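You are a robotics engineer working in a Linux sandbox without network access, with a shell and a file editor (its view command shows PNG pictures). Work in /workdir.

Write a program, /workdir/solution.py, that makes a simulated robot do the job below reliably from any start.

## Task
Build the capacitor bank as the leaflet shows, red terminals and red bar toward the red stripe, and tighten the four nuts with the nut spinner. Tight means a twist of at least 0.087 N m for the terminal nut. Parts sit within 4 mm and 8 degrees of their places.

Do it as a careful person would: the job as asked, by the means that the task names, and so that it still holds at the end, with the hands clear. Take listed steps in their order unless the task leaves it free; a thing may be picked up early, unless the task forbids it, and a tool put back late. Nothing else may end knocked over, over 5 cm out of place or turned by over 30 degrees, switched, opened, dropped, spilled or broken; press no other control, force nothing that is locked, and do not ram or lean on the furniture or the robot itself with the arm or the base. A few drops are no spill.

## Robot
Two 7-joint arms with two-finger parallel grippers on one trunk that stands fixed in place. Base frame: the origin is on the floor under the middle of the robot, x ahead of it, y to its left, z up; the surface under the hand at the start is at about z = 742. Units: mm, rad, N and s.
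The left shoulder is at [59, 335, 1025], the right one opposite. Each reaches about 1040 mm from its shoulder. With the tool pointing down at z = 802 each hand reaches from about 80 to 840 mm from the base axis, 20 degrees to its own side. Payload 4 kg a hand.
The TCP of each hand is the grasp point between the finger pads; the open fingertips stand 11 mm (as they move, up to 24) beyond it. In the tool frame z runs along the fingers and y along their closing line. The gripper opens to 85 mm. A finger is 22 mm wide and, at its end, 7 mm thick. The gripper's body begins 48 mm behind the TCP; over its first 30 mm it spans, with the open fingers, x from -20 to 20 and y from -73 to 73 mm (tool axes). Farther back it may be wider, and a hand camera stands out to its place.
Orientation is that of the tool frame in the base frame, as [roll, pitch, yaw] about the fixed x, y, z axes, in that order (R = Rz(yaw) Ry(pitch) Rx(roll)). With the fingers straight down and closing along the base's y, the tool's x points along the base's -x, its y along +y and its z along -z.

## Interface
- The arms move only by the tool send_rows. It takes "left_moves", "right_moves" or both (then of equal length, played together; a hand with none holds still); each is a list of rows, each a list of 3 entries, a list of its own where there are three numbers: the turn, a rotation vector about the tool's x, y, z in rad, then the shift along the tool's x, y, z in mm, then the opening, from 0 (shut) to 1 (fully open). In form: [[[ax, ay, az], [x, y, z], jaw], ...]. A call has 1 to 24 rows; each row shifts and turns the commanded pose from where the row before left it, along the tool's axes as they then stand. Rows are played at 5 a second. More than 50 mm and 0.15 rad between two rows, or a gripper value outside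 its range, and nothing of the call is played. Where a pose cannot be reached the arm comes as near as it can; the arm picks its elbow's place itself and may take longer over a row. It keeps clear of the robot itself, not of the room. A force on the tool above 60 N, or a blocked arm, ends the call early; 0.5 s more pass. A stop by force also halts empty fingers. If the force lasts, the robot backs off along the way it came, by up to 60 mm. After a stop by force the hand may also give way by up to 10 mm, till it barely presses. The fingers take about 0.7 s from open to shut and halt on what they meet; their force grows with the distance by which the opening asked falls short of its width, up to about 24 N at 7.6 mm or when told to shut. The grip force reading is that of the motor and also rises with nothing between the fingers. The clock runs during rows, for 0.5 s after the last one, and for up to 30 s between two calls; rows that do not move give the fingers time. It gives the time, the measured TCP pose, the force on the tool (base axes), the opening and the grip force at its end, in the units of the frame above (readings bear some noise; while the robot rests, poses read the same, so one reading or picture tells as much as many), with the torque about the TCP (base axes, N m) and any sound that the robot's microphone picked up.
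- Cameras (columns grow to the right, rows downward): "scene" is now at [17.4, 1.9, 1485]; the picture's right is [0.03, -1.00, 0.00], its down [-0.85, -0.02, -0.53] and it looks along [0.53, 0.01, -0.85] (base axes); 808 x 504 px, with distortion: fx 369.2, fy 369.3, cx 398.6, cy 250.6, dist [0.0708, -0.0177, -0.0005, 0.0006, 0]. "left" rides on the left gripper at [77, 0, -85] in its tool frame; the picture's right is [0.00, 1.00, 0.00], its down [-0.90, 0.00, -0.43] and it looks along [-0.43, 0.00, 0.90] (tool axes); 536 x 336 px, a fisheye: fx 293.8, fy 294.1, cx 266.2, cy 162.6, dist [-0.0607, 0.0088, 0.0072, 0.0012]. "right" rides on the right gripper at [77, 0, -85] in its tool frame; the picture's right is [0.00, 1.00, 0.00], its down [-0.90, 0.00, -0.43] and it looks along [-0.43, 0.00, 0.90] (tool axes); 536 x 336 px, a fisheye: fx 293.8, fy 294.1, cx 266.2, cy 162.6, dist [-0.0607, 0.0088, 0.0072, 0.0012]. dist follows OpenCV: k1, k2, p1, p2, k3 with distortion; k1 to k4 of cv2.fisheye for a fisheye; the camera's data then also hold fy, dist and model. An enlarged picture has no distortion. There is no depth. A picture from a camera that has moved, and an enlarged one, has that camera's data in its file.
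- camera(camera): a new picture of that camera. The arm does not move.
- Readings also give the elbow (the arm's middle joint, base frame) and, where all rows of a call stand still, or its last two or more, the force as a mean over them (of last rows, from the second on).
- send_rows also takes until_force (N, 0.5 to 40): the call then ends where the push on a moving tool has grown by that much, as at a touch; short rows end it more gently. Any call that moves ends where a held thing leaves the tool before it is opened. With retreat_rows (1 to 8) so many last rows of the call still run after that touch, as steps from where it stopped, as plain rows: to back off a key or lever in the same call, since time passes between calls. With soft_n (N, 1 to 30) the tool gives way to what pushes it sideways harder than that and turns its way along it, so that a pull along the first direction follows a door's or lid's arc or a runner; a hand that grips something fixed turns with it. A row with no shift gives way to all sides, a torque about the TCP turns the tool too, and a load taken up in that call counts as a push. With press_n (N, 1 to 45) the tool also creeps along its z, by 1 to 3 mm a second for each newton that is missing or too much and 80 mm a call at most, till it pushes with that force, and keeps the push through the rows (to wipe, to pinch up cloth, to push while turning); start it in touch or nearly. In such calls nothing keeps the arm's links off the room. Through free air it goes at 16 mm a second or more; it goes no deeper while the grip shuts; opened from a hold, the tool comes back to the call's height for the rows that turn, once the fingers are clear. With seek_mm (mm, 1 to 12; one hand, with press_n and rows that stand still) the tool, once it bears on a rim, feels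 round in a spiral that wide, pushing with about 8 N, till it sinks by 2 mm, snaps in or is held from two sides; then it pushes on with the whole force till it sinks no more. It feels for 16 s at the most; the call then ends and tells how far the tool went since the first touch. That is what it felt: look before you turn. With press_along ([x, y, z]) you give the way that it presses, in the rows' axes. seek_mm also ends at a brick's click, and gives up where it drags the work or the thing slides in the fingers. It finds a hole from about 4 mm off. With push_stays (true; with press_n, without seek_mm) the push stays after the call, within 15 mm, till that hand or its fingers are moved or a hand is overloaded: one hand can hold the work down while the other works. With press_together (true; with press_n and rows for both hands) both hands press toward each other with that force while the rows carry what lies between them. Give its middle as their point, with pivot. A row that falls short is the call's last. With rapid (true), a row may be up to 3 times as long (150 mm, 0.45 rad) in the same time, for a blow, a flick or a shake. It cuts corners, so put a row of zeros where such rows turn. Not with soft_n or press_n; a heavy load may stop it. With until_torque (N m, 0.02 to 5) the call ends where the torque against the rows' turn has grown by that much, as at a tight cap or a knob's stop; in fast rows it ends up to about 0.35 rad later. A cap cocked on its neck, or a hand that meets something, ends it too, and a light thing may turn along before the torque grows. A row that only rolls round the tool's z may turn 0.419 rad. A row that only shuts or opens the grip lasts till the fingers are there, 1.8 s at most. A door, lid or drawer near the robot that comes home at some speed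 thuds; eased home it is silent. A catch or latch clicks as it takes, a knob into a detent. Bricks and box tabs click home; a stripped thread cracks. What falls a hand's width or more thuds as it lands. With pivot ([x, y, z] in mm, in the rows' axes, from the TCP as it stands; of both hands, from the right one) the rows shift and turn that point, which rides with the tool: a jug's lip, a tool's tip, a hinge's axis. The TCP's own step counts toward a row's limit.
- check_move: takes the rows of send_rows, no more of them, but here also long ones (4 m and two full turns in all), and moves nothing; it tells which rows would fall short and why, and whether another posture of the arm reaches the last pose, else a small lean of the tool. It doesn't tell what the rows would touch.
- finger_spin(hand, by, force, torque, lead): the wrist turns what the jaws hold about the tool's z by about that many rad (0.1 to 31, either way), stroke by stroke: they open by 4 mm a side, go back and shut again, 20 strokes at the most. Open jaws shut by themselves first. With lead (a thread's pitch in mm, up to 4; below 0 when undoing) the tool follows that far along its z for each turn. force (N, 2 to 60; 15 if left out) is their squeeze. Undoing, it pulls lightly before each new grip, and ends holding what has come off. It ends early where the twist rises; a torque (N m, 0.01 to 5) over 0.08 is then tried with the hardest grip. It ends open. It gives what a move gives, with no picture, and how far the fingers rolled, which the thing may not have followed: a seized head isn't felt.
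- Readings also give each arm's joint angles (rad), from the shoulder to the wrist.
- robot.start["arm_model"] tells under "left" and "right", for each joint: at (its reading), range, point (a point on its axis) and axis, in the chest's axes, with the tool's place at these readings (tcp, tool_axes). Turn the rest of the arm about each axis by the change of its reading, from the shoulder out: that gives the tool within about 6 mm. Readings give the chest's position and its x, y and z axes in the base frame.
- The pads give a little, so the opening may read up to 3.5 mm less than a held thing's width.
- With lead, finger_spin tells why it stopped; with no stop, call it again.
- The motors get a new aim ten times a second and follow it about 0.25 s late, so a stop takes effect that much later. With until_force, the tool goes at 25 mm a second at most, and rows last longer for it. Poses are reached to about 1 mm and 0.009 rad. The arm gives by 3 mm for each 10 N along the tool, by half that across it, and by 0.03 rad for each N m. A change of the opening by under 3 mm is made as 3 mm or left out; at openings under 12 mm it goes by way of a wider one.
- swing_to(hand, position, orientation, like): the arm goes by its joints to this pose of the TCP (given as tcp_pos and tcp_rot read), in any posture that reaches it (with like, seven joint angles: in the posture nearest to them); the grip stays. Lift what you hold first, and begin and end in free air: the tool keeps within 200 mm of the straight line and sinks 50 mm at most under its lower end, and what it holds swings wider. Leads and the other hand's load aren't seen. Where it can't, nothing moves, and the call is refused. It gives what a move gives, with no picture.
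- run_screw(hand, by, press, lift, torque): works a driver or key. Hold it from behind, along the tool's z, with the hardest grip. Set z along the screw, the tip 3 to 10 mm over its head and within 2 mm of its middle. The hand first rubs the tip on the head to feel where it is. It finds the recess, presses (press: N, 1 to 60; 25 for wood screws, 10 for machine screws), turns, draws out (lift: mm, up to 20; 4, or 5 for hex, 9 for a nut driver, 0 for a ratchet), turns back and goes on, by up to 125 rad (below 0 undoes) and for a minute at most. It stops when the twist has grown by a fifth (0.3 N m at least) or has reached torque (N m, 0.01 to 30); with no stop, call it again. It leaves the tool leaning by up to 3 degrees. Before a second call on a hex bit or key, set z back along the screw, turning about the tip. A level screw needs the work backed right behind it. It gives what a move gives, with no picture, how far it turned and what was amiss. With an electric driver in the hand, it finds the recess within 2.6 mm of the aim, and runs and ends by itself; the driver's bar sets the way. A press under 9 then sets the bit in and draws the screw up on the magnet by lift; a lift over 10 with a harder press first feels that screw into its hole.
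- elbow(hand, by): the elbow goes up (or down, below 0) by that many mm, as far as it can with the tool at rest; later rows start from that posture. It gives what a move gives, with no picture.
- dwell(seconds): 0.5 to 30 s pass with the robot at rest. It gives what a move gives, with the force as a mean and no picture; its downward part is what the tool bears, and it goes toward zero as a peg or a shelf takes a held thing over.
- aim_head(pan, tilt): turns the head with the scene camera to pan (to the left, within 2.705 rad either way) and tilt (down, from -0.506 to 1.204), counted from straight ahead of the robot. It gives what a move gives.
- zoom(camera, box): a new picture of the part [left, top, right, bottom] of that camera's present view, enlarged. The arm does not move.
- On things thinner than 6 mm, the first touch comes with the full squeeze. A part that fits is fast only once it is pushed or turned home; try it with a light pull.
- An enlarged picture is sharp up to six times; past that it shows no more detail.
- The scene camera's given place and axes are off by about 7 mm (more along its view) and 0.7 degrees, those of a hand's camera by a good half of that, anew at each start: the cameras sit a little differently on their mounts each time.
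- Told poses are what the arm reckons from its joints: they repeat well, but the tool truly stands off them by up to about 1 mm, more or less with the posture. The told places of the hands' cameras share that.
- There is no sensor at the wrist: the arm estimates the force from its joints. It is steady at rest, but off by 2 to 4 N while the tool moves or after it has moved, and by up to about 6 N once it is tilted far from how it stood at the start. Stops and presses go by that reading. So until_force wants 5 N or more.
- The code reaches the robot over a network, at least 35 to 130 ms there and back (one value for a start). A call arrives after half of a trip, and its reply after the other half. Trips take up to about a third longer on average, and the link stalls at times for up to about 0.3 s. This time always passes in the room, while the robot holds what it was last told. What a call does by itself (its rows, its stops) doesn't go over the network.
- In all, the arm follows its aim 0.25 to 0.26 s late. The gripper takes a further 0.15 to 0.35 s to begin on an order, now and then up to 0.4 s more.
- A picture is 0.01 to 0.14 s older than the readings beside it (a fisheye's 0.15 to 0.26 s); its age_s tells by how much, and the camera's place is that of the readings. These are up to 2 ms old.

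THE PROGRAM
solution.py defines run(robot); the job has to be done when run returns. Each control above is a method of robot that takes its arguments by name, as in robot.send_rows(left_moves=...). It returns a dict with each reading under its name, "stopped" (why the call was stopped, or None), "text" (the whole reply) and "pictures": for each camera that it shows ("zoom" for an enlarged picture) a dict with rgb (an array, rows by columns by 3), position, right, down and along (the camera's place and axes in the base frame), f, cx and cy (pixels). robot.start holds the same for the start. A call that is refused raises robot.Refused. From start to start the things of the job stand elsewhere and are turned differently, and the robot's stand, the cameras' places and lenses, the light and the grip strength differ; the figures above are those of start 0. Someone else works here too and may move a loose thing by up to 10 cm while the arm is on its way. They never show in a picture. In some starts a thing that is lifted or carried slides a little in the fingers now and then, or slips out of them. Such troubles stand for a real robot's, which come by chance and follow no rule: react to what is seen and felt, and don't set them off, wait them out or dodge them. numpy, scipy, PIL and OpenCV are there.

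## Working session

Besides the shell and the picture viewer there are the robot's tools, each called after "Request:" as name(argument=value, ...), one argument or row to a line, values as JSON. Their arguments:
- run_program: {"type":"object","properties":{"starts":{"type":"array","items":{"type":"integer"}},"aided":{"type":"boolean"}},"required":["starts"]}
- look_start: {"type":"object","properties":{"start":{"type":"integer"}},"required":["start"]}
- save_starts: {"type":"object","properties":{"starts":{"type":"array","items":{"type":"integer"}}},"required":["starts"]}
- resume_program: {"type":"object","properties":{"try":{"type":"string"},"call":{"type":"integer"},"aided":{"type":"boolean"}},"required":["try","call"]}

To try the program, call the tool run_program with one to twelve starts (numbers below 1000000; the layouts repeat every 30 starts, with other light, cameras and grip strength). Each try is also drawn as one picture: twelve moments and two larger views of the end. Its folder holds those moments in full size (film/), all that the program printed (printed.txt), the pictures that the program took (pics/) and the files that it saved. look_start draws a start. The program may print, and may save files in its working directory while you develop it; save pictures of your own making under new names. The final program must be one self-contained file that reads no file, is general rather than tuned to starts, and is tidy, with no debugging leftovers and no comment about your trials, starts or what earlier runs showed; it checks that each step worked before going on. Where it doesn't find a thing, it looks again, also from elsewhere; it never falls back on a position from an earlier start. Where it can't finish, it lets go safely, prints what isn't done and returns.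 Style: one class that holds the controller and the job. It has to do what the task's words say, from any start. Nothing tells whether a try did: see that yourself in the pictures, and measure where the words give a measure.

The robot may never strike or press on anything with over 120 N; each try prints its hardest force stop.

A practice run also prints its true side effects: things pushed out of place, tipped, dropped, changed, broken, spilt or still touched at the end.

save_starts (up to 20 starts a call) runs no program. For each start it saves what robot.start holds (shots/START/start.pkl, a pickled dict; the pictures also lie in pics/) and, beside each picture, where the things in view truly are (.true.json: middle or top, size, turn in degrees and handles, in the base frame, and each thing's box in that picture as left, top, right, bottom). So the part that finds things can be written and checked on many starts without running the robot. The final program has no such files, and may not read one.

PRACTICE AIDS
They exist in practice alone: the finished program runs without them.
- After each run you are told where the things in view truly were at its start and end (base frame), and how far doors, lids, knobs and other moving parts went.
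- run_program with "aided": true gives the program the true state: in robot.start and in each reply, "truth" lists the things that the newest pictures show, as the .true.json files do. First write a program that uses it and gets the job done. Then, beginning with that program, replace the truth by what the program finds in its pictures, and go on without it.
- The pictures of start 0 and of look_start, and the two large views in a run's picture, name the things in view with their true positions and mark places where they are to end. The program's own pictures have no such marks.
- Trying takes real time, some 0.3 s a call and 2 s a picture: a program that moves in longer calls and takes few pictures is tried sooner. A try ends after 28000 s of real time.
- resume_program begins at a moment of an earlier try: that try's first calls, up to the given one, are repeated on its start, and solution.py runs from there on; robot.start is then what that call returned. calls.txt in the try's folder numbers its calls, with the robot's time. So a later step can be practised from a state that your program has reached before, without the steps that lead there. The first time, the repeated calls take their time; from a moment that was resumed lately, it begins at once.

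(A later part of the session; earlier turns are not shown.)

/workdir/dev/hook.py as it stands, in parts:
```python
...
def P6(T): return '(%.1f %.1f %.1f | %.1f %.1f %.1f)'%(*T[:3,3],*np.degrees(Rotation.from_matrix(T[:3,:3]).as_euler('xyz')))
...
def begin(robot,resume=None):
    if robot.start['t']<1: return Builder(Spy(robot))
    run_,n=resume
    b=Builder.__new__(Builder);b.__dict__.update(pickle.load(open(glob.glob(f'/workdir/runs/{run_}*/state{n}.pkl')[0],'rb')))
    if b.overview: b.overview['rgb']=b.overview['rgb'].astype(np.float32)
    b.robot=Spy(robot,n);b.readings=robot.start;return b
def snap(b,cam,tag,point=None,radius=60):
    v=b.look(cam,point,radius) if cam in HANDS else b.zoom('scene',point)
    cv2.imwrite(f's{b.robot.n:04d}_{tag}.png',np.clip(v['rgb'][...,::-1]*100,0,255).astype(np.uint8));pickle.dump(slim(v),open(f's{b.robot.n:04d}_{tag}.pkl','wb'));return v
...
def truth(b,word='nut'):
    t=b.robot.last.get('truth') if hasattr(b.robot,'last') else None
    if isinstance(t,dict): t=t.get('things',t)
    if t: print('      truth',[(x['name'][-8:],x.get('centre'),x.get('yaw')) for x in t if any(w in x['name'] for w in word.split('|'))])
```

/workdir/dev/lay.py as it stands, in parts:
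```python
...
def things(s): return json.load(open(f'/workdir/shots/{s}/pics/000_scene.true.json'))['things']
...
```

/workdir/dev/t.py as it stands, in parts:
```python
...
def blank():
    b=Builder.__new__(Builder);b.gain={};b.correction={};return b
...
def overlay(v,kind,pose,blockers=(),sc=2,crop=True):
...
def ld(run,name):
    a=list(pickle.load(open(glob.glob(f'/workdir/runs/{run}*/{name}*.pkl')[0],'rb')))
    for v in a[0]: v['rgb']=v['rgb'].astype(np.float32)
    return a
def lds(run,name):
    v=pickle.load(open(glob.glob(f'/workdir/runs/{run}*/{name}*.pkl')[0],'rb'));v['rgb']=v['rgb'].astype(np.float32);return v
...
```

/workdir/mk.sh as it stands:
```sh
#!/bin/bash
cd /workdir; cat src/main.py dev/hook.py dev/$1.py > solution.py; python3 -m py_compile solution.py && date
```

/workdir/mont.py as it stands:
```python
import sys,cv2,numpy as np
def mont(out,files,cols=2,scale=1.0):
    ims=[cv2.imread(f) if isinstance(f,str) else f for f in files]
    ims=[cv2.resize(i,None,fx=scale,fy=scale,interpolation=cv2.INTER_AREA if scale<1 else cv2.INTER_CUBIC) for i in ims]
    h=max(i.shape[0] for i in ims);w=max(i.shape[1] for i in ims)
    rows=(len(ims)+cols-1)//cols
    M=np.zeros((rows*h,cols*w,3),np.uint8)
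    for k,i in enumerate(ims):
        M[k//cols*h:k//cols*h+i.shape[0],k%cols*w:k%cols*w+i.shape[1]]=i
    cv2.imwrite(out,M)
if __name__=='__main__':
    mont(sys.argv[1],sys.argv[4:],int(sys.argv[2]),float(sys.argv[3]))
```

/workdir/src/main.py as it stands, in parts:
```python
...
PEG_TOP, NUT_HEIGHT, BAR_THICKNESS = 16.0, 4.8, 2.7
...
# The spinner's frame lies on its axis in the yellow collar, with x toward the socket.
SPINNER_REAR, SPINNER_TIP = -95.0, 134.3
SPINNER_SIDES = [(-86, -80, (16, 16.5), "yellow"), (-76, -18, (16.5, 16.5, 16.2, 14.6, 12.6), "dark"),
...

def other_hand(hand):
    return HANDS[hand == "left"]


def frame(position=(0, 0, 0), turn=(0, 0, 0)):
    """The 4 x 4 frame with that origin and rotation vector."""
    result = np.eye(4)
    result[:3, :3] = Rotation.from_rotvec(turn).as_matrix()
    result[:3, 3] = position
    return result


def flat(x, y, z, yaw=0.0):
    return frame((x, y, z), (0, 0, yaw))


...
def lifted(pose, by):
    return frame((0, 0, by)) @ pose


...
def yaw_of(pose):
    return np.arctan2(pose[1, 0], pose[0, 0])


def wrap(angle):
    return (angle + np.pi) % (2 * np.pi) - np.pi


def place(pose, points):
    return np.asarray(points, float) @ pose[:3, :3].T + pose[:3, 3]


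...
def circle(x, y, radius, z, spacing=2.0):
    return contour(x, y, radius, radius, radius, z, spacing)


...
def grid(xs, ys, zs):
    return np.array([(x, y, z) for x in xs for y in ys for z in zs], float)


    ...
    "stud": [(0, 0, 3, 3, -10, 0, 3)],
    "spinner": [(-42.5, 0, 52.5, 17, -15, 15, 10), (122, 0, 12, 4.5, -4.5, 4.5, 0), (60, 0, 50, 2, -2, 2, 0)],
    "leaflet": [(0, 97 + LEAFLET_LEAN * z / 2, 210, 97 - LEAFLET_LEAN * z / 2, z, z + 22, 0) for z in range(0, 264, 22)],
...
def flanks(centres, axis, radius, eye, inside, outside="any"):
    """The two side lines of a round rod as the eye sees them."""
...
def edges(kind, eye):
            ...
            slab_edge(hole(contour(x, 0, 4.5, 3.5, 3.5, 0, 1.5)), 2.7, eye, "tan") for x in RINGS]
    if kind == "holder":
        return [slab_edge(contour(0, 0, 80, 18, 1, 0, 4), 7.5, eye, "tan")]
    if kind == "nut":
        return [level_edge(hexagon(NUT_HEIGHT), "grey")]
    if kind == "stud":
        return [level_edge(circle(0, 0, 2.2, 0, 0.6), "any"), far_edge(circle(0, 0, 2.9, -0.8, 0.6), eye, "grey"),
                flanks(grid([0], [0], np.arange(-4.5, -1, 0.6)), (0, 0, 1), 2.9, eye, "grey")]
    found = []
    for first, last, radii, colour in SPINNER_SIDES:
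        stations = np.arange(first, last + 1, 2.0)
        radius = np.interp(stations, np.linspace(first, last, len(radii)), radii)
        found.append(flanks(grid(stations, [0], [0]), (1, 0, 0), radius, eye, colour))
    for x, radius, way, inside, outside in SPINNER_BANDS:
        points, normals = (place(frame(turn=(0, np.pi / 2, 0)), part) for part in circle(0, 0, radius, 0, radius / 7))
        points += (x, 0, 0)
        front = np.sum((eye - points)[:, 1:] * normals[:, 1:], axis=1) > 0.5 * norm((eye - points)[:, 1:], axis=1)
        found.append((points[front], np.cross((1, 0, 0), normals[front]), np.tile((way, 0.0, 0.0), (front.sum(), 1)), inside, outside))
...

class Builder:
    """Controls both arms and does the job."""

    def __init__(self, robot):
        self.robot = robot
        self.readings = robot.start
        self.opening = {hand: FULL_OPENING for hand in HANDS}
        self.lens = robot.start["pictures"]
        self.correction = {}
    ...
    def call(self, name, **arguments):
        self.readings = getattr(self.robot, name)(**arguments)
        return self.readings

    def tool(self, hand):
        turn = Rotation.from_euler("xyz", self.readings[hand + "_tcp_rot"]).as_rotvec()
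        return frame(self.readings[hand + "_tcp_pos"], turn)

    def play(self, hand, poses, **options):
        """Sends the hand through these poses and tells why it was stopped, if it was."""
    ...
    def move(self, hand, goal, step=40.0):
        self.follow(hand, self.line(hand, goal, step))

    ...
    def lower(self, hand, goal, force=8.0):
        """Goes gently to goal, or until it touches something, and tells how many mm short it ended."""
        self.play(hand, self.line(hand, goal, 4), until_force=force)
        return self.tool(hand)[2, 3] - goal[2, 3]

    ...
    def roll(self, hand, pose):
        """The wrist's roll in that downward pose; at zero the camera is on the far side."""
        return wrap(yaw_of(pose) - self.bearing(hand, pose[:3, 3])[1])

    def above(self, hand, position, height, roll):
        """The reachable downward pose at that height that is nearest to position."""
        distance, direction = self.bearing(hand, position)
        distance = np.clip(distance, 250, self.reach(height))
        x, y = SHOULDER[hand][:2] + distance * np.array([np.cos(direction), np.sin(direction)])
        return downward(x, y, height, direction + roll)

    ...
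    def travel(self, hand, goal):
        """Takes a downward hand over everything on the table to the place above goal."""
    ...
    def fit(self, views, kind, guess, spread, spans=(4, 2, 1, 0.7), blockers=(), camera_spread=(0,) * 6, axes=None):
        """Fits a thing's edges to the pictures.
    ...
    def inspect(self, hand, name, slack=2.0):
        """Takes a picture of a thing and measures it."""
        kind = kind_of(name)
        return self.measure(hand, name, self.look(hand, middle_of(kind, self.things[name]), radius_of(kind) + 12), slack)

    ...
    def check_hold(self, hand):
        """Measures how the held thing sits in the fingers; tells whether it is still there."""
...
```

```bash
cd /workdir; cat > pr.sh <<'E'
#!/bin/bash
# compact log
awk '/ fit /{c[$1 $3]++; if(c[$1 $3]>1) next} /=> \[\]$/{next} {print}' /workdir/runs/$1*/printed.txt | sed -E "s/\('inal nut', \[5[0-9.]+, [0-9.]+, 760.0\], -79.0\), //g; s/the force on the tool changed by as much as was asked; the commanded pose now lies on the row's line, as far along as the tool got/FORCE/" | cut -c1-${2:-230}
E
chmod +x pr.sh; ./pr.sh 013; cd runs/013*; python3 ../../mont.py /tmp/a.png 4 0.62 s*.png
```

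```text
   [373] fit spinner q=0.69 (404.0 335.2 1120.3 | 114.1 89.6 113.9) d=(-0.1 0.3 -0.0 | -0.0 0.1 0.2)
[373 t644] check_hold left -> True
hold (0.3 -0.0 59.9 | -74.1 -89.7 -15.9) [  0.93  -0.2  194.22]
   [378] fit nut q=0.95 (425.7 83.1 841.3 | 0.0 0.0 27.3) d=(-0.2 0.3 0.1 | 0.0 0.0 1.0)
   [380] fit spinner q=0.41 (427.5 82.4 1005.3 | 52.5 89.7 77.1) d=(0.1 -0.0 0.3 | -0.0 0.1 0.1)
[380 t656] check_hold left -> True
[386 t671] over tip [ 1.28 -0.13  2.6 ] tcp [  0.7   -0.98 196.83] roll 2.60 F [-1.3, 0.4, -0.5] T [-0.1, -0.23, -0.1] w 29.3 q7 -2.595
      truth [('inal nut', [426.0, 83.0, 843.0], 26.0), ('inal nut', [445.0, 19.0, 843.0], 21.0), (' spinner', [430.0, 84.0, 962.0], 30.0)]
   [389] send_rows {'until_force': 5} => ["stopped in row 3 (left hand): FORCE"]
[389 t674] lower left (426.3 82.3 1034.3 | 180.0 0.0 114.5) 5 -> 5.80 F [-1.1, 0.5, 0.8] w 29.3
[389 t674] touch tip [ 1.49 -0.02 -0.2 ] tcp [  0.4   -0.68 194.03] roll 2.60 F [-1.1, 0.5, 0.8] T [-0.15, -0.13, -0.09] w 29.3 q7 -2.595
      truth [('inal nut', [426.0, 83.0, 843.0], 26.0), ('inal nut', [445.0, 19.0, 843.0], 21.0), (' spinner', [429.0, 84.0, 959.0], 35.0)]
[392 t676] turn 0.2 tip [-0.09  0.41 -0.5 ] tcp [  1.    -0.28 193.73] roll 2.40 F [-0.6, 0.2, 3.7] T [-0.34, 0.27, -0.05] w 29.3 q7 -2.4
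[393 t677] turn 0.4 tip [-0.14  0.52 -0.49] tcp [ -0.2   -1.18 193.73] roll 2.20 F [-1.6, 1.0, 3.9] T [-0.11, -0.12, -0.13] w 29.3 q7 -2.217
[394 t679] turn 0.6 tip [ 0.13  0.29 -0.5 ] tcp [ -0.2   -0.98 193.73] roll 2.00 F [-2.2, 1.0, 2.9] T [0.07, -0.09, -0.09] w 29.3 q7 -2.025
      truth [('inal nut', [426.0, 83.0, 842.0], 3.0), ('inal nut', [445.0, 19.0, 843.0], 21.0), (' spinner', [429.0, 82.0, 959.0], 1.0)]
[397 t681] turn 0.8 tip [ 0.3   0.26 -0.6 ] tcp [  0.8    0.12 193.63] roll 1.80 F [-1.5, 1.1, 4.6] T [0.11, -0.18, -0.08] w 29.3 q7 -1.829
[398 t683] turn 1.0 tip [ 0.39  0.43 -0.59] tcp [ -0.5   -1.48 193.63] roll 1.60 F [-0.7, 0.6, 3.6] T [0.03, -0.11, -0.16] w 29.3 q7 -1.656
[399 t684] turn 1.2 tip [ 0.26 -0.72 -2.6 ] tcp [ -0.2   -0.48 191.63] roll 1.41 F [0.4, 1.1, -0.5] T [-0.02, 0.07, -0.05] w 29.3 q7 -1.463
      truth [('inal nut', [425.0, 82.0, 843.0], -6.0), ('inal nut', [445.0, 19.0, 843.0], 21.0), (' spinner', [428.0, 80.0, 957.0], -40.0)]
[402 t686] turn 1.7 tip [ 0.61 -0.11 -6.7 ] tcp [ -0.3   -0.28 187.53] roll 0.90 F [-1.2, -0.2, 1.5] T [-0.02, -0.17, 0.04] w 29.3 q7 -0.99
[403 t688] turn 2.2 tip [  0.15  -0.56 -10.19] tcp [ -1.6    0.32 184.03] roll 0.40 F [-1.0, 0.4, -0.1] T [-0.02, -0.18, -0.07] w 29.3 q7 -0.52
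[404 t689] turn 2.7 tip [  0.32  -0.56 -10.1 ] tcp [  0.1    0.02 184.13] roll -0.10 F [-1.3, 0.4, 3.8] T [-0.07, -0.19, -0.14] w 29.3 q7 -0.063
      truth [('inal nut', [425.0, 83.0, 842.0], -86.0), ('inal nut', [445.0, 19.0, 843.0], 21.0), (' spinner', [424.0, 80.0, 949.0], -123.0)]
[407 t692] turn 3.2 tip [  0.35  -0.95 -10.19] tcp [ -1.1    0.32 184.03] roll -0.60 F [-0.3, -0.2, 4.3] T [-0.06, -0.06, -0.02] w 29.3 q7 0.396
[408 t693] turn 3.7 tip [ -0.23  -0.78 -10.29] tcp [ -0.1    1.12 183.93] roll -1.11 F [0.1, 0.4, 3.8] T [-0.34, 0.13, -0.05] w 29.3 q7 0.86
[409 t694] turn 4.2 tip [ -0.33  -0.47 -10.1 ] tcp [  0.3    0.22 184.13] roll -1.60 F [-1.4, -1.4, 4.2] T [-0.29, -0.17, 0.03] w 29.3 q7 1.293
      truth [('inal nut', [426.0, 83.0, 842.0], -172.0), ('inal nut', [445.0, 19.0, 843.0], 21.0), (' spinner', [423.0, 85.0, 949.0], 154.0)]
[412 t697] turn 4.7 tip [-0.42 -0.27 -9.99] tcp [  1.     0.72 184.23] roll -2.10 F [-1.7, -0.8, 4.8] T [-0.17, -0.28, 0.07] w 29.3 q7 1.742
[413 t698] turn 5.2 tip [ -0.37   0.75 -10.1 ] tcp [  0.5   -0.18 184.13] roll -2.60 F [-1.8, -0.2, 5.5] T [-0.39, -0.09, -0.03] w 29.3 q7 2.166
      truth [('inal nut', [426.0, 84.0, 842.0], 131.0), ('inal nut', [445.0, 19.0, 843.0], 21.0), (' spinner', [426.0, 86.0, 949.0], 96.0)]
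[416 t700] out tip [0.34 3.29 0.32] tcp [  1.1    0.42 194.53] roll -2.60 F [-1.1, 1.0, -0.8] T [-0.28, -0.23, -0.1] w 29.3 q7 2.168
      truth [('inal nut', [425.0, 84.0, 842.0], 130.0), ('inal nut', [445.0, 19.0, 843.0], 21.0), (' spinner', [427.0, 87.0, 960.0], 93.0)]
   [420] fit spinner q=0.42 (426.4 84.3 980.8 | 23.3 89.3 110.0) d=(0.0 -0.0 0.2 | -0.0 0.2 0.0)
[420 t702] check_hold left -> True
hold (0.3 -0.0 59.9 | -74.1 -89.7 -15.9)
```

View /tmp/a.png

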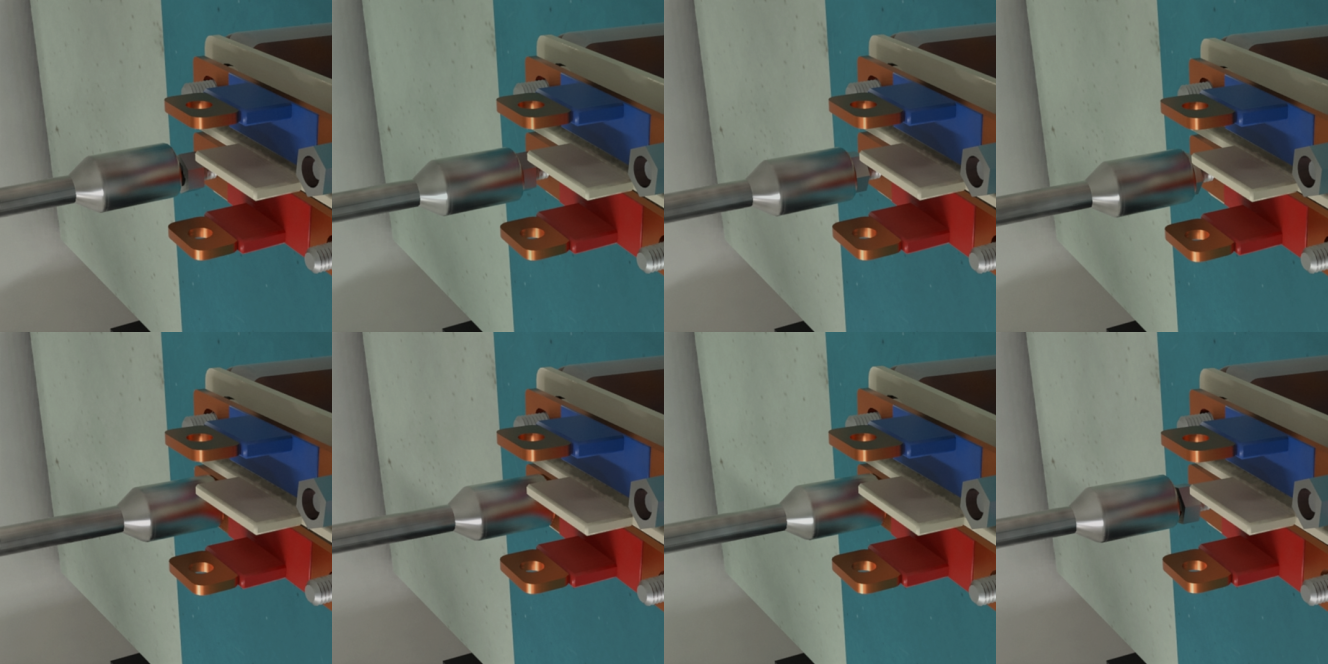

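```bash
cd /workdir/dev; python3 - <<'E'
from t import *
ims=[]
a=ld('012','f0339_spinner');ims.append(overlay(a[0][0],'spinner',a[7][0],sc=2,crop=False))
a=ld('012','f0359_spinner');ims.append(overlay(a[0][0],'spinner',a[7][0],sc=2,crop=False))
mont('/tmp/a.png',ims,2,.75)
E
```

```text
(no output)
```

View /tmp/a.png

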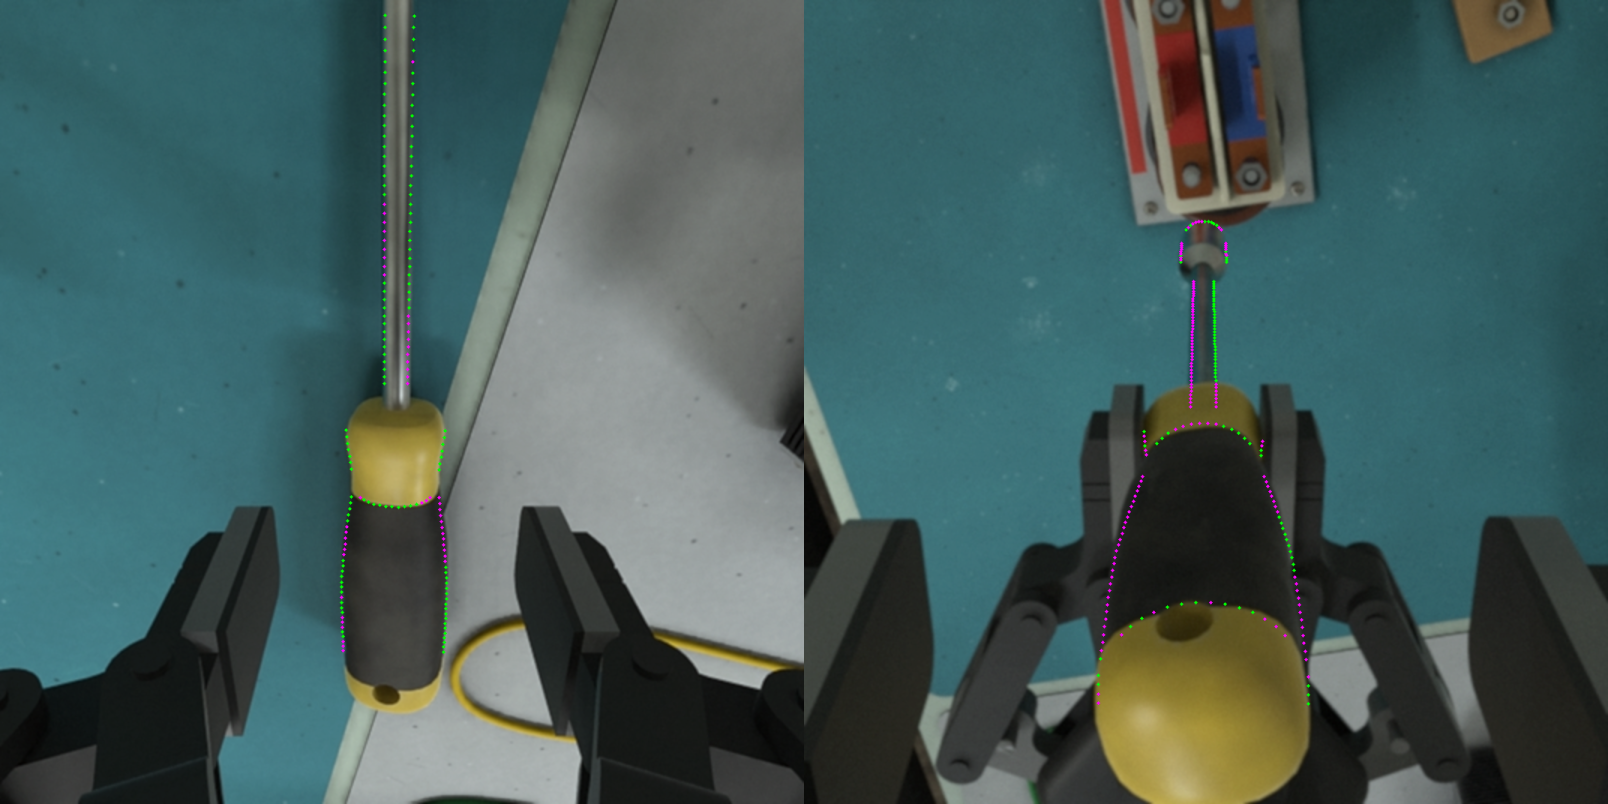

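```bash
cd /workdir; python3 - <<'E'
s=open('src/main.py').read()
def rep(a,b):
    global s
    assert s.count(a)==1,a
    s=s.replace(a,b)
i=s.index('SPINNER_REAR, SPINNER_TIP');j=s.index('def other_hand')
s=s[:i]+'''SPINNER_TIP = 134.3


'''+s[j:]
i=s.index('    found = []\n    for first, last, radii, colour');j=s.index('class Builder')
s=s[:i]+'''    return spinner_edges(eye)


def spinner_edges(eye):
    found = [flanks(grid(stations, [0], [0]), (1, 0, 0), radius, eye, colour) for stations, radius, colour in (
        (np.arange(-9, 4, 2.0), np.linspace(12.3, 13.5, 7), "yellow"), (np.arange(16, 105, 4.0), 3.1, "any"),
        (np.arange(119, 134, 1.0), 7.2, "any"))]
    bands = [(-79, 15.3, 1, 0.8, "yellow", "dark"), (-14.5, 12, -1, 0.7, "yellow", "dark"), (SPINNER_TIP - 0.3, 7.1, 1, 0.2, "any", "any")]
    if eye[0] < 0:
        bands.append((117, 7.2, -1, -0.2, "any", "any"))
    for x, radius, way, facing_share, inside, outside in bands:
        points, normals = (place(frame(turn=(0, np.pi / 2, 0)), part) for part in circle(0, 0, radius, 0, radius / 8))
        keep = normals[:, 1:] @ eye[1:] / norm(eye[1:]) / facing_share > 1
        found.append((points[keep] + (x, 0, 0), np.cross((1, 0, 0), normals[keep]), np.tile((way, 0.0, 0.0), (keep.sum(), 1)), inside, outside))
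    return found


'''+s[j:]
rep('"spinner": [(-42.5, 0, 52.5, 17, -15, 15, 10), (122, 0, 12, 4.5, -4.5, 4.5, 0), (60, 0, 50, 2, -2, 2, 0)],',
    '"spinner": [(-42.5, 0, 52.5, 17, -15, 15, 10), (6, 0, 3, 10.5, -10.5, 10.5, 0), (125, 0, 8, 4, -4, 4, 0), (60, 0, 50, 1.3, -1.3, 1.3, 0)],')
open('src/main.py','w').write(s)
E
cd dev; cat > d5.py <<'E'
from dims import *
b=blank();ims=[];G=[]
for run,f in (('012','f0334_spinner.'),('012','f0339_spinner.'),('012','f0346_spinner.'),('012','f0351_spinner.'),('012','f0359_spinner.'),('012','f0373_spinner.'),('012','f0380_spinner.'),('013','f0380_spinner.')):
    V,kind,guess,spread,spans,bl,cs,r,axes=ld(run,f)
    p,q,_=b.fit(V,kind,guess,spread,spans,bl,cs,axes);print(f,'%.2f -> %.2f'%(r[1],q),P6(inv(r[0])@p),'tip',place(inv(V[0]['gripper'][0][0])@p,(134.3,0,0)));ims.append(overlay(V[0],kind,p,sc=3));G.append(['spinner',p,[(v,0) for v in V],[]])
P=G[-1][1];hold=inv(V[0]['gripper'][0][0])@P
for run,f in (('012','s0383_over'),('013','s0388_over'),('013','s0391_touch'),('013','s0418_out')):
    try: v=lds(run,f)
    except IndexError: print('no',f);continue
    g=v['gripper'][0][0]@hold;p,q,_=b.fit([v],'spinner',g,(1,1.5,1.5,0,0,0),(3,2,1,.7));print(f,'%.2f'%q,P6(inv(g)@p));ims.append(overlay(v,'spinner',p,sc=3));G.append(['spinner',p,[(v,0)],[]])
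mont('/tmp/a.png',ims,4,.9)
E
python3 d5.py
```

```text
Traceback (most recent call last):
  File "/workdir/dev/d5.py", line 4, in <module>
    V,kind,guess,spread,spans,bl,cs,r,axes=ld(run,f)
                                           ~~^^^^^^^
  File "/workdir/dev/t.py", line 32, in ld
    a=list(pickle.load(open(glob.glob(f'/workdir/runs/{run}*/{name}*.pkl')[0],'rb')))
                            ~~~~~~~~~~~~~~~~~~~~~~~~~~~~~~~~~~~~~~~~~~~~~~^^^
IndexError: list index out of range
```

View /tmp/a.png

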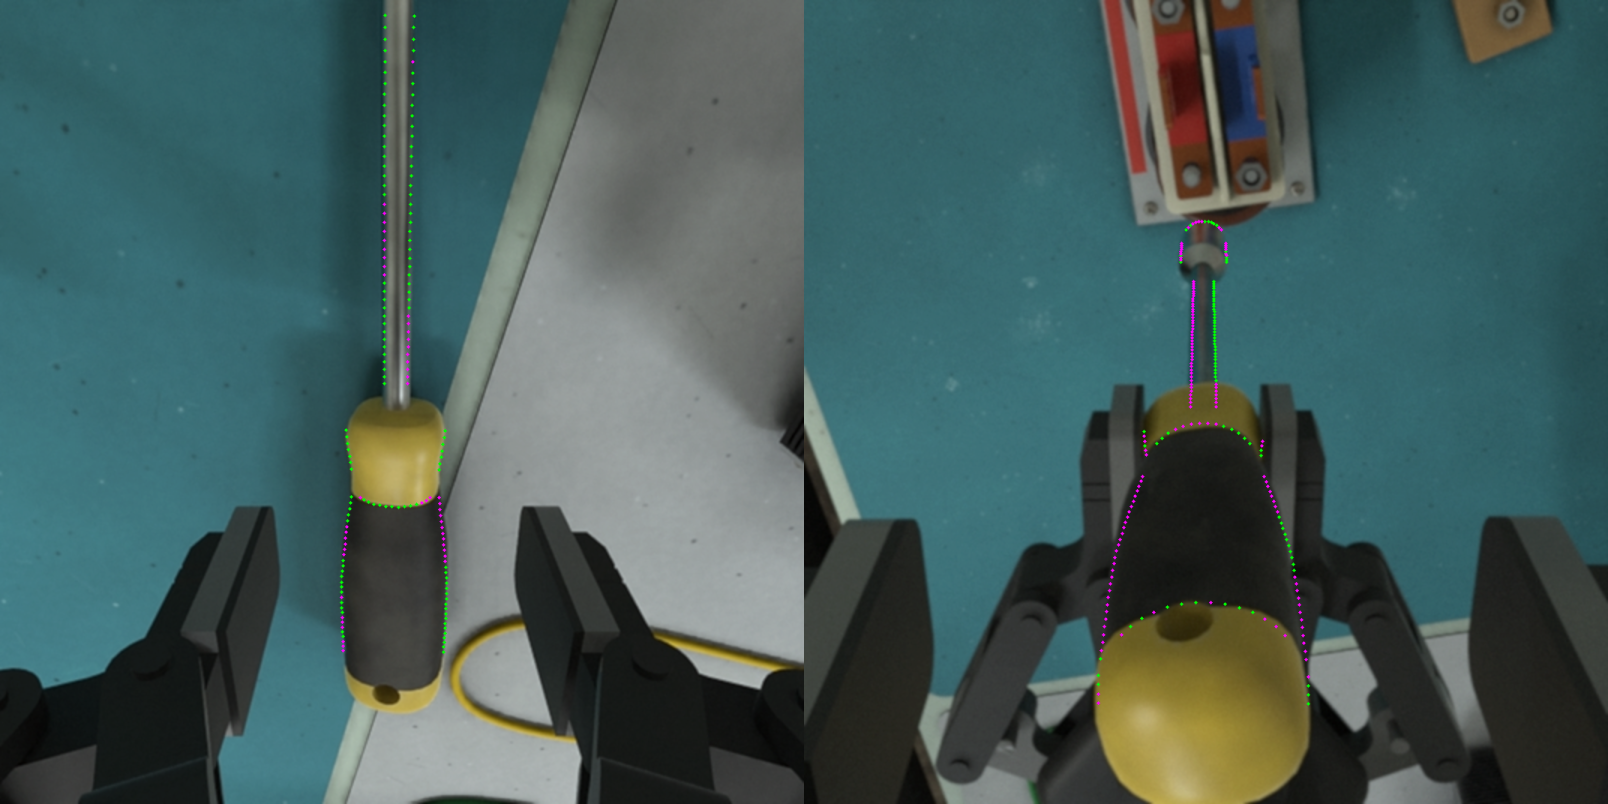

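```bash
cd /workdir/dev; sed -i "s/_spinner\.'/_spinner'/g" d5.py; sed -i "s/open(glob.glob(f'\/workdir\/runs\/{run}\*\/{name}\*.pkl')\[0\]/open(sorted(glob.glob(f'\/workdir\/runs\/{run}*\/{name}*.pkl'))[0]/" t.py; python3 d5.py
```

```text
f0334_spinner 0.56 -> 0.59 (0.05 0.08 0.21 | 0.01 0.00 -0.32) tip [-572.4   216.29  429.02]
f0339_spinner 0.71 -> 0.77 (0.22 0.06 0.07 | 0.00 0.00 -0.09) tip [-571.82  216.25  429.28]
f0346_spinner 0.78 -> 0.88 (-0.01 0.05 -0.01 | 0.00 -0.28 -0.23) tip [-572.2   215.89  386.08]
f0351_spinner 0.60 -> 0.80 (0.00 -0.02 0.25 | 0.00 0.05 -0.10) tip [-322.17   20.49  284.61]
f0359_spinner 0.45 -> 0.65 (0.45 -0.34 0.29 | 0.00 0.15 -0.09) tip [-42.29   3.91 269.99]
f0373_spinner 0.70 -> 0.75 (0.41 -0.73 -0.08 | 0.00 -0.11 -0.49) tip [ -0.91  -0.07 194.61]
f0380_spinner 0.64 -> 0.70 (0.29 -0.15 -0.00 | -0.00 0.00 -0.07) tip [  0.85  -0.55 194.29]
f0380_spinner 0.41 -> 0.56 (0.01 0.37 0.15 | -0.02 0.34 -0.06) tip [  1.36  -0.7  194.34]
s0383_over 0.65 (-0.06 -0.76 -0.25 | 0.00 0.00 -0.00)
s0388_over 0.93 (-0.35 -4.06 0.51 | 0.00 0.00 0.00)
s0391_touch 0.92 (-0.33 -3.42 0.49 | -0.00 0.00 -0.00)
s0418_out 0.94 (-0.54 -2.38 -2.81 | -0.00 0.00 0.00)
```

View /tmp/a.png

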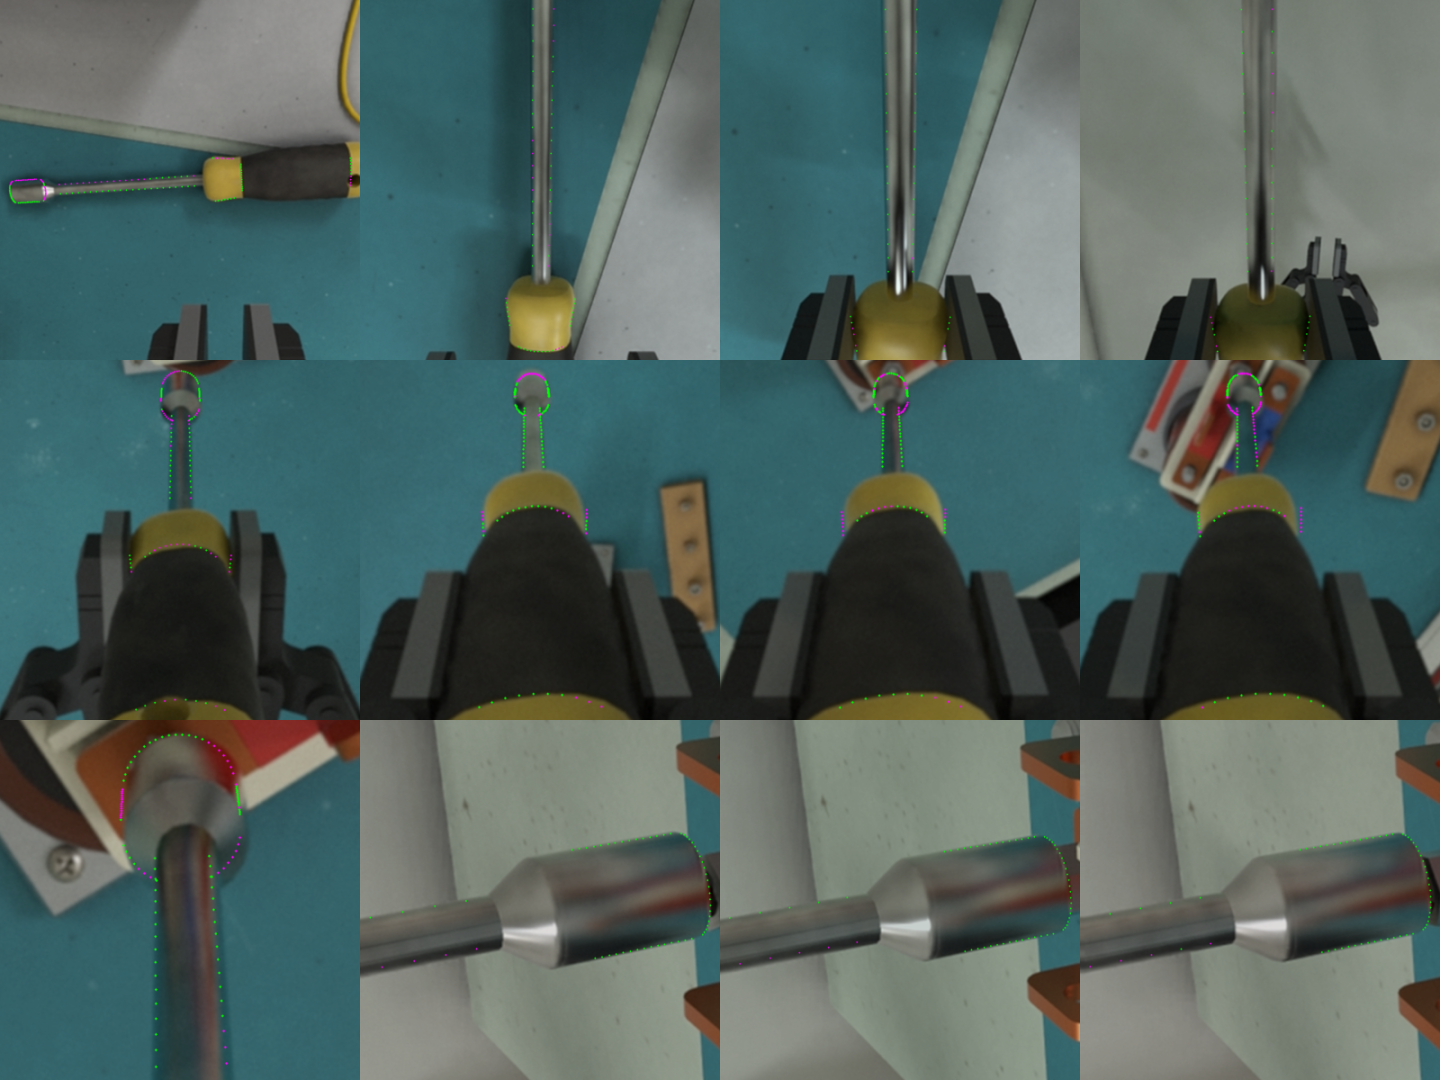

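```bash
cd /workdir; sed -i 's/(np.arange(16, 105, 4.0), 3.1, "any")/(np.arange(16, 105, 4.0), 3.3, "any")/; s/(np.arange(119, 134, 1.0), 7.2, "any")/(np.arange(115, 134, 1.0), 7.25, "any")/; s/bands.append((117, 7.2, -1/bands.append((114.3, 7.2, -1/' src/main.py; (cd dev; python3 d5.py)
cat > dev/x4.py <<'E'
def tipst(b,h,tag,top):
    r=b.readings;T=b.tool(h);tip=(T@b.held[h][1]@frame((SPINNER_TIP,0,0)))[:3,3]
    t=r.get('truth') or [];t=t.get('things',t) if isinstance(t,dict) else t
    n=[(x['centre'],x['yaw']) for x in t if x['name']=='terminal nut' and norm(np.array(x['centre'][:2])-top[:2])<9]+[(x['yaw']) for x in t if 'plate' in x['name']]
    print(f'[{b.robot.n} t{b.robot.t:.0f}] {tag} tip',tip-top,'roll %.2f'%b.roll(h,T),'F',r[h+'_force'],'T',r[h+'_wrist_torque'],'q7',r[h+'_joint angles'][6],n,[l for l in r['text'].split('\n') if not l.startswith(('left','right','t:','chest','head'))])
def run(robot):
    b=begin(robot,('012',371));h='left'
    try:
      for nut,tq in(('nut 1',.25),('nut 2',.15)):
        top=b.things[nut][:3,3]+(0,0,NUT_HEIGHT)
        tip=b.held[h][1]@frame((SPINNER_TIP,0,0)) if nut=='nut 2' else frame((.8,-.3,194.2))
        goal=b.above(h,top,top[2]+tip[2,3],2.6);goal[:3,3]=top-goal[:3,:3]@tip[:3,3]
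        b.travel(h,lifted(goal,45));b.move(h,lifted(goal,25));b.inspect(h,nut,1.);snap(b,h,'socket',top+(0,0,30),20);b.check_hold(h)
        top=b.things[nut][:3,3]+(0,0,NUT_HEIGHT);tip=b.held[h][1]@frame((SPINNER_TIP,0,0));goal[:3,3]=top-goal[:3,:3]@tip[:3,3];ax=frame(tip[:3,3]);print('tip',tip[:3,3])
        at=lambda a,z:lifted(goal,z)@ax@flat(0,0,0,a)@inv(ax)
        S=np.radians(300);done=False
        for k in range(13):
            b.move(h,at(0,2.5));tipst(b,h,f'--- {k} over',top)
            b.lower(h,at(0,-11),5);tipst(b,h,'down',top)
            n=1 if k<6 else 3
            for a0 in np.arange(n)*S/n:
                z=b.tool(h)[2,3]-goal[2,3]
                stop=b.play(h,[at(a0+a,z) for a in np.linspace(0,S/n,22)[1:]],press_n=4,until_torque=tq);tipst(b,h,'turned',top)
                if stop: break
            if stop:
                b.call('dwell',seconds=1);tipst(b,h,'dwell',top)
                a=wrap(yaw_of(goal)-yaw_of(b.tool(h))-2.6)+2.6;z=b.tool(h)[2,3]-goal[2,3]
                if k>=6:
                    for i in range(1,9 if nut=='nut 1' else 4):
                        b.play(h,[at(a+.04*i,z)]);tipst(b,h,'more %.2f'%(.04*i),top)
                    done=True
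            a=wrap(yaw_of(goal)-yaw_of(b.tool(h))-2.6)+2.6;z=b.tool(h)[2,3]-goal[2,3]
            b.play(h,[at(a-.05,z),at(a-.05,z+4),at(a-.05,z+8),at(a-.05,3.5),at(a-.05,3.5)]);tipst(b,h,'out',top)
            if done: break
            b.play(h,[at(x,3.5) for x in np.linspace(a-.05,0,15)[1:]])
        b.move(h,lifted(b.tool(h),25)@frame((30,0,0)));snap(b,h,'end',top,20);truth(b,'nut|plate')
    except Exception: traceback.print_exc(file=sys.stdout)
E
./mk.sh x4
```

```text
f0334_spinner 0.56 -> 0.58 (0.06 -0.09 0.20 | 0.01 0.00 -0.26) tip [-572.43  216.31  429.04]
f0339_spinner 0.71 -> 0.70 (0.24 -0.03 0.12 | 0.01 0.00 -0.23) tip [-572.24  216.36  429.23]
f0346_spinner 0.78 -> 0.88 (-0.01 -0.13 -0.34 | 0.00 -0.01 -0.18) tip [-572.27  215.88  387.04]
f0351_spinner 0.60 -> 0.68 (0.00 -0.20 0.20 | 0.00 -0.07 -0.13) tip [-322.35   20.2   284.61]
f0359_spinner 0.45 -> 0.72 (-0.53 -0.09 -0.15 | 0.00 -0.10 -0.19) tip [-42.43   3.9  269.01]
f0373_spinner 0.70 -> 0.66 (0.31 -0.28 0.42 | 0.00 0.12 -0.18) tip [  0.25  -0.1  194.5 ]
f0380_spinner 0.64 -> 0.76 (0.36 -0.19 0.14 | -0.00 0.04 -0.10) tip [  0.72  -0.49 194.37]
f0380_spinner 0.41 -> 0.66 (0.03 -0.29 0.13 | 0.00 0.09 -0.41) tip [ -0.11  -0.12 194.37]
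s0383_over 0.78 (0.34 0.70 -0.34 | 0.00 0.00 -0.00)
s0388_over 1.00 (-0.35 -2.66 -0.05 | -0.00 0.00 0.00)
s0391_touch 1.00 (-0.48 -2.34 -0.11 | -0.00 0.00 -0.00)
s0418_out 1.00 (-0.39 -0.80 -3.00 | -0.00 0.00 0.00)
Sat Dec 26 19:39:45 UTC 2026
```

Request:
resume_program(
  try="012_start43",
  call=371,
  aided=true,
)

```text
start 43: the program ran to its end; ended at 1018 s after 129 calls; force stops 0; side effects: kb driver is still touched; picture: runs/014_start43/film.png
truly, at the start (base frame, mm): capacitor clamp plate middle [434.0, 52.0, 756.0], turned -93.0 degrees; brown stud capacitor middle [418.0, 186.0, 790.0], turned 77.0 degrees; brown stud capacitor middle [463.0, -147.0, 790.0], turned -149.0 degrees; cream insulating barrier middle [293.0, 33.0, 753.0], turned 124.0 degrees; red bus bar middle [586.0, -70.0, 755.0], turned 146.0 degrees; blue bus bar middle [396.0, -147.0, 755.0], turned 79.0 degrees; terminal nut middle [539.0, 168.0, 760.0], turned -79.0 degrees; terminal nut middle [547.0, 127.0, 760.0], turned -79.0 degrees; terminal nut middle [555.0, 86.0, 760.0], turned -79.0 degrees; terminal nut middle [563.0, 44.0, 760.0], turned -79.0 degrees; wooden peg holder middle [551.0, 106.0, 752.0], turned -79.0 degrees; nut spinner middle [506.0, -262.0, 757.0], turned 13.0 degrees; capacitor bank leaflet middle [756.0, 58.0, 874.0], turned -94.0 degrees; yellow test lead middle [395.0, -423.0, 744.0]; green test lead middle [285.0, -423.0, 744.0]
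truly, at the end (base frame, mm): capacitor clamp plate middle [434.0, 51.0, 756.0], turned -93.0 degrees; brown stud capacitor middle [433.0, 21.0, 795.0], turned -101.0 degrees; brown stud capacitor middle [436.0, 81.0, 795.0], turned -100.0 degrees; cream insulating barrier middle [434.0, 51.0, 838.0], turned 87.0 degrees; red bus bar middle [423.0, 52.0, 846.0], turned -93.0 degrees; blue bus bar middle [445.0, 48.0, 846.0], turned 88.0 degrees; terminal nut middle [444.0, 19.0, 837.0], turned -8.0 degrees; nut spinner middle [451.0, -9.0, 992.0], turned 171.0 degrees; wooden peg holder middle [551.0, 106.0, 752.0], turned -79.0 degrees; capacitor bank leaflet middle [756.0, 58.0, 874.0], turned -94.0 degrees; yellow test lead middle [395.0, -423.0, 744.0]; yellow banana plug middle [372.0, -572.0, 748.0], turned -91.0 degrees; yellow banana plug middle [417.0, -572.0, 748.0], turned -90.0 degrees; green banana plug middle [307.0, -572.0, 748.0], turned -90.0 degrees; green test lead middle [285.0, -423.0, 744.0]
85] send_rows {'press_n': 4, 'until_torque': 0.15} => []
[485 t984] turned tip [-0.28 -0.54 -8.59] roll -0.89 F [-1.6, 0.8, 1.0] T [-0.25, -0.18, -0.06] q7 1.018 [([444.0, 18.0, 838.0], 179.0), -93.0] []
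   [486] send_rows {'press_n': 4, 'until_torque': 0.15} => []
[486 t989] turned tip [ 0.08 -1.23 -8.59] roll -2.62 F [-1.2, -1.9, 3.3] T [-0.03, -0.18, 0.0] q7 2.587 [([444.0, 18.0, 838.0], 122.0), -93.0] []
[487 t991] out tip [0.47 0.41 2.41] roll -2.58 F [-0.4, -0.4, -1.9] T [0.0, -0.11, 0.02] q7 2.545 [([444.0, 18.0, 838.0], 122.0), -93.0] []
[489 t997] --- 8 over tip [0.07 0.73 1.31] roll 2.60 F [-1.6, 0.2, 0.3] T [-0.23, -0.18, -0.05] q7 -2.122 [([444.0, 18.0, 838.0], 122.0), -93.0] []
[490 t998] lower left (443.0 20.5 1033.4 | 180.0 0.0 109.6) 5 -> 2.41 F [-1.3, 0.9, 4.3] w 29.3
[490 t998] down tip [-0.8  -1.28 -8.58] roll 2.60 F [-1.3, 0.9, 4.3] T [-0.22, 0.0, -0.11] q7 -2.1 [([444.0, 18.0, 838.0], 122.0), -93.0] []
   [491] send_rows {'press_n': 4, 'until_torque': 0.15} => []
[491 t1005] turned tip [ 0.77  1.98 -8.8 ] roll 0.85 F [-0.4, 0.8, 2.5] T [-0.19, 0.05, -0.08] q7 -0.579 [([444.0, 18.0, 838.0], 45.0), -93.0] []
   [492] send_rows {'press_n': 4, 'until_torque': 0.15} => ['stopped in row 16 (left hand): the torque grew by the amount asked; the commanded pose is now the measured one']
[492 t1010] turned tip [ 0.76  0.24 -8.99] roll -0.43 F [-1.2, -0.1, 2.1] T [-0.05, -0.24, -0.22] q7 0.574 [([444.0, 18.0, 837.0], -8.0), -93.0] ['stopped in row 16 (left hand): the torque grew by the amount asked; the commanded pose is now the measured one']
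[493 t1012] dwell tip [ 0.47 -0.05 -8.99] roll -0.43 F [-1.3, 0.1, 1.9] T [-0.05, -0.19, -0.21] q7 0.574 [([444.0, 18.0, 837.0], -8.0), -93.0] []
[494 t1012] more 0.04 tip [ 0.84  0.22 -8.99] roll -0.47 F [-0.9, -0.8, 1.8] T [0.04, -0.16, -0.19] q7 0.611 [([444.0, 18.0, 837.0], -8.0), -93.0] []
[495 t1013] more 0.08 tip [-0.69 -0.93 -8.89] roll -0.51 F [-0.7, 0.1, 1.1] T [-0.26, -0.2, -0.12] q7 0.648 [([444.0, 18.0, 837.0], -8.0), -93.0] []
[496 t1014] more 0.12 tip [-0.33 -0.37 -8.99] roll -0.55 F [-0.6, -0.4, 1.2] T [-0.36, -0.03, -0.05] q7 0.681 [([444.0, 18.0, 837.0], -8.0), -93.0] []
[497 t1016] out tip [0.24 1.93 3.62] roll -0.50 F [-0.4, 0.1, -0.5] T [-0.16, -0.1, -0.12] q7 0.632 [([444.0, 19.0, 837.0], -8.0), -93.0] []
      truth [('mp plate', [434.0, 51.0, 756.0], -93.0), ('inal nut', [425.0, 83.0, 837.0], -71.0), ('inal nut', [444.0, 19.0, 837.0], -8.0), (' spinner', [451.0, -9.0, 992.0], 171.0)]
```

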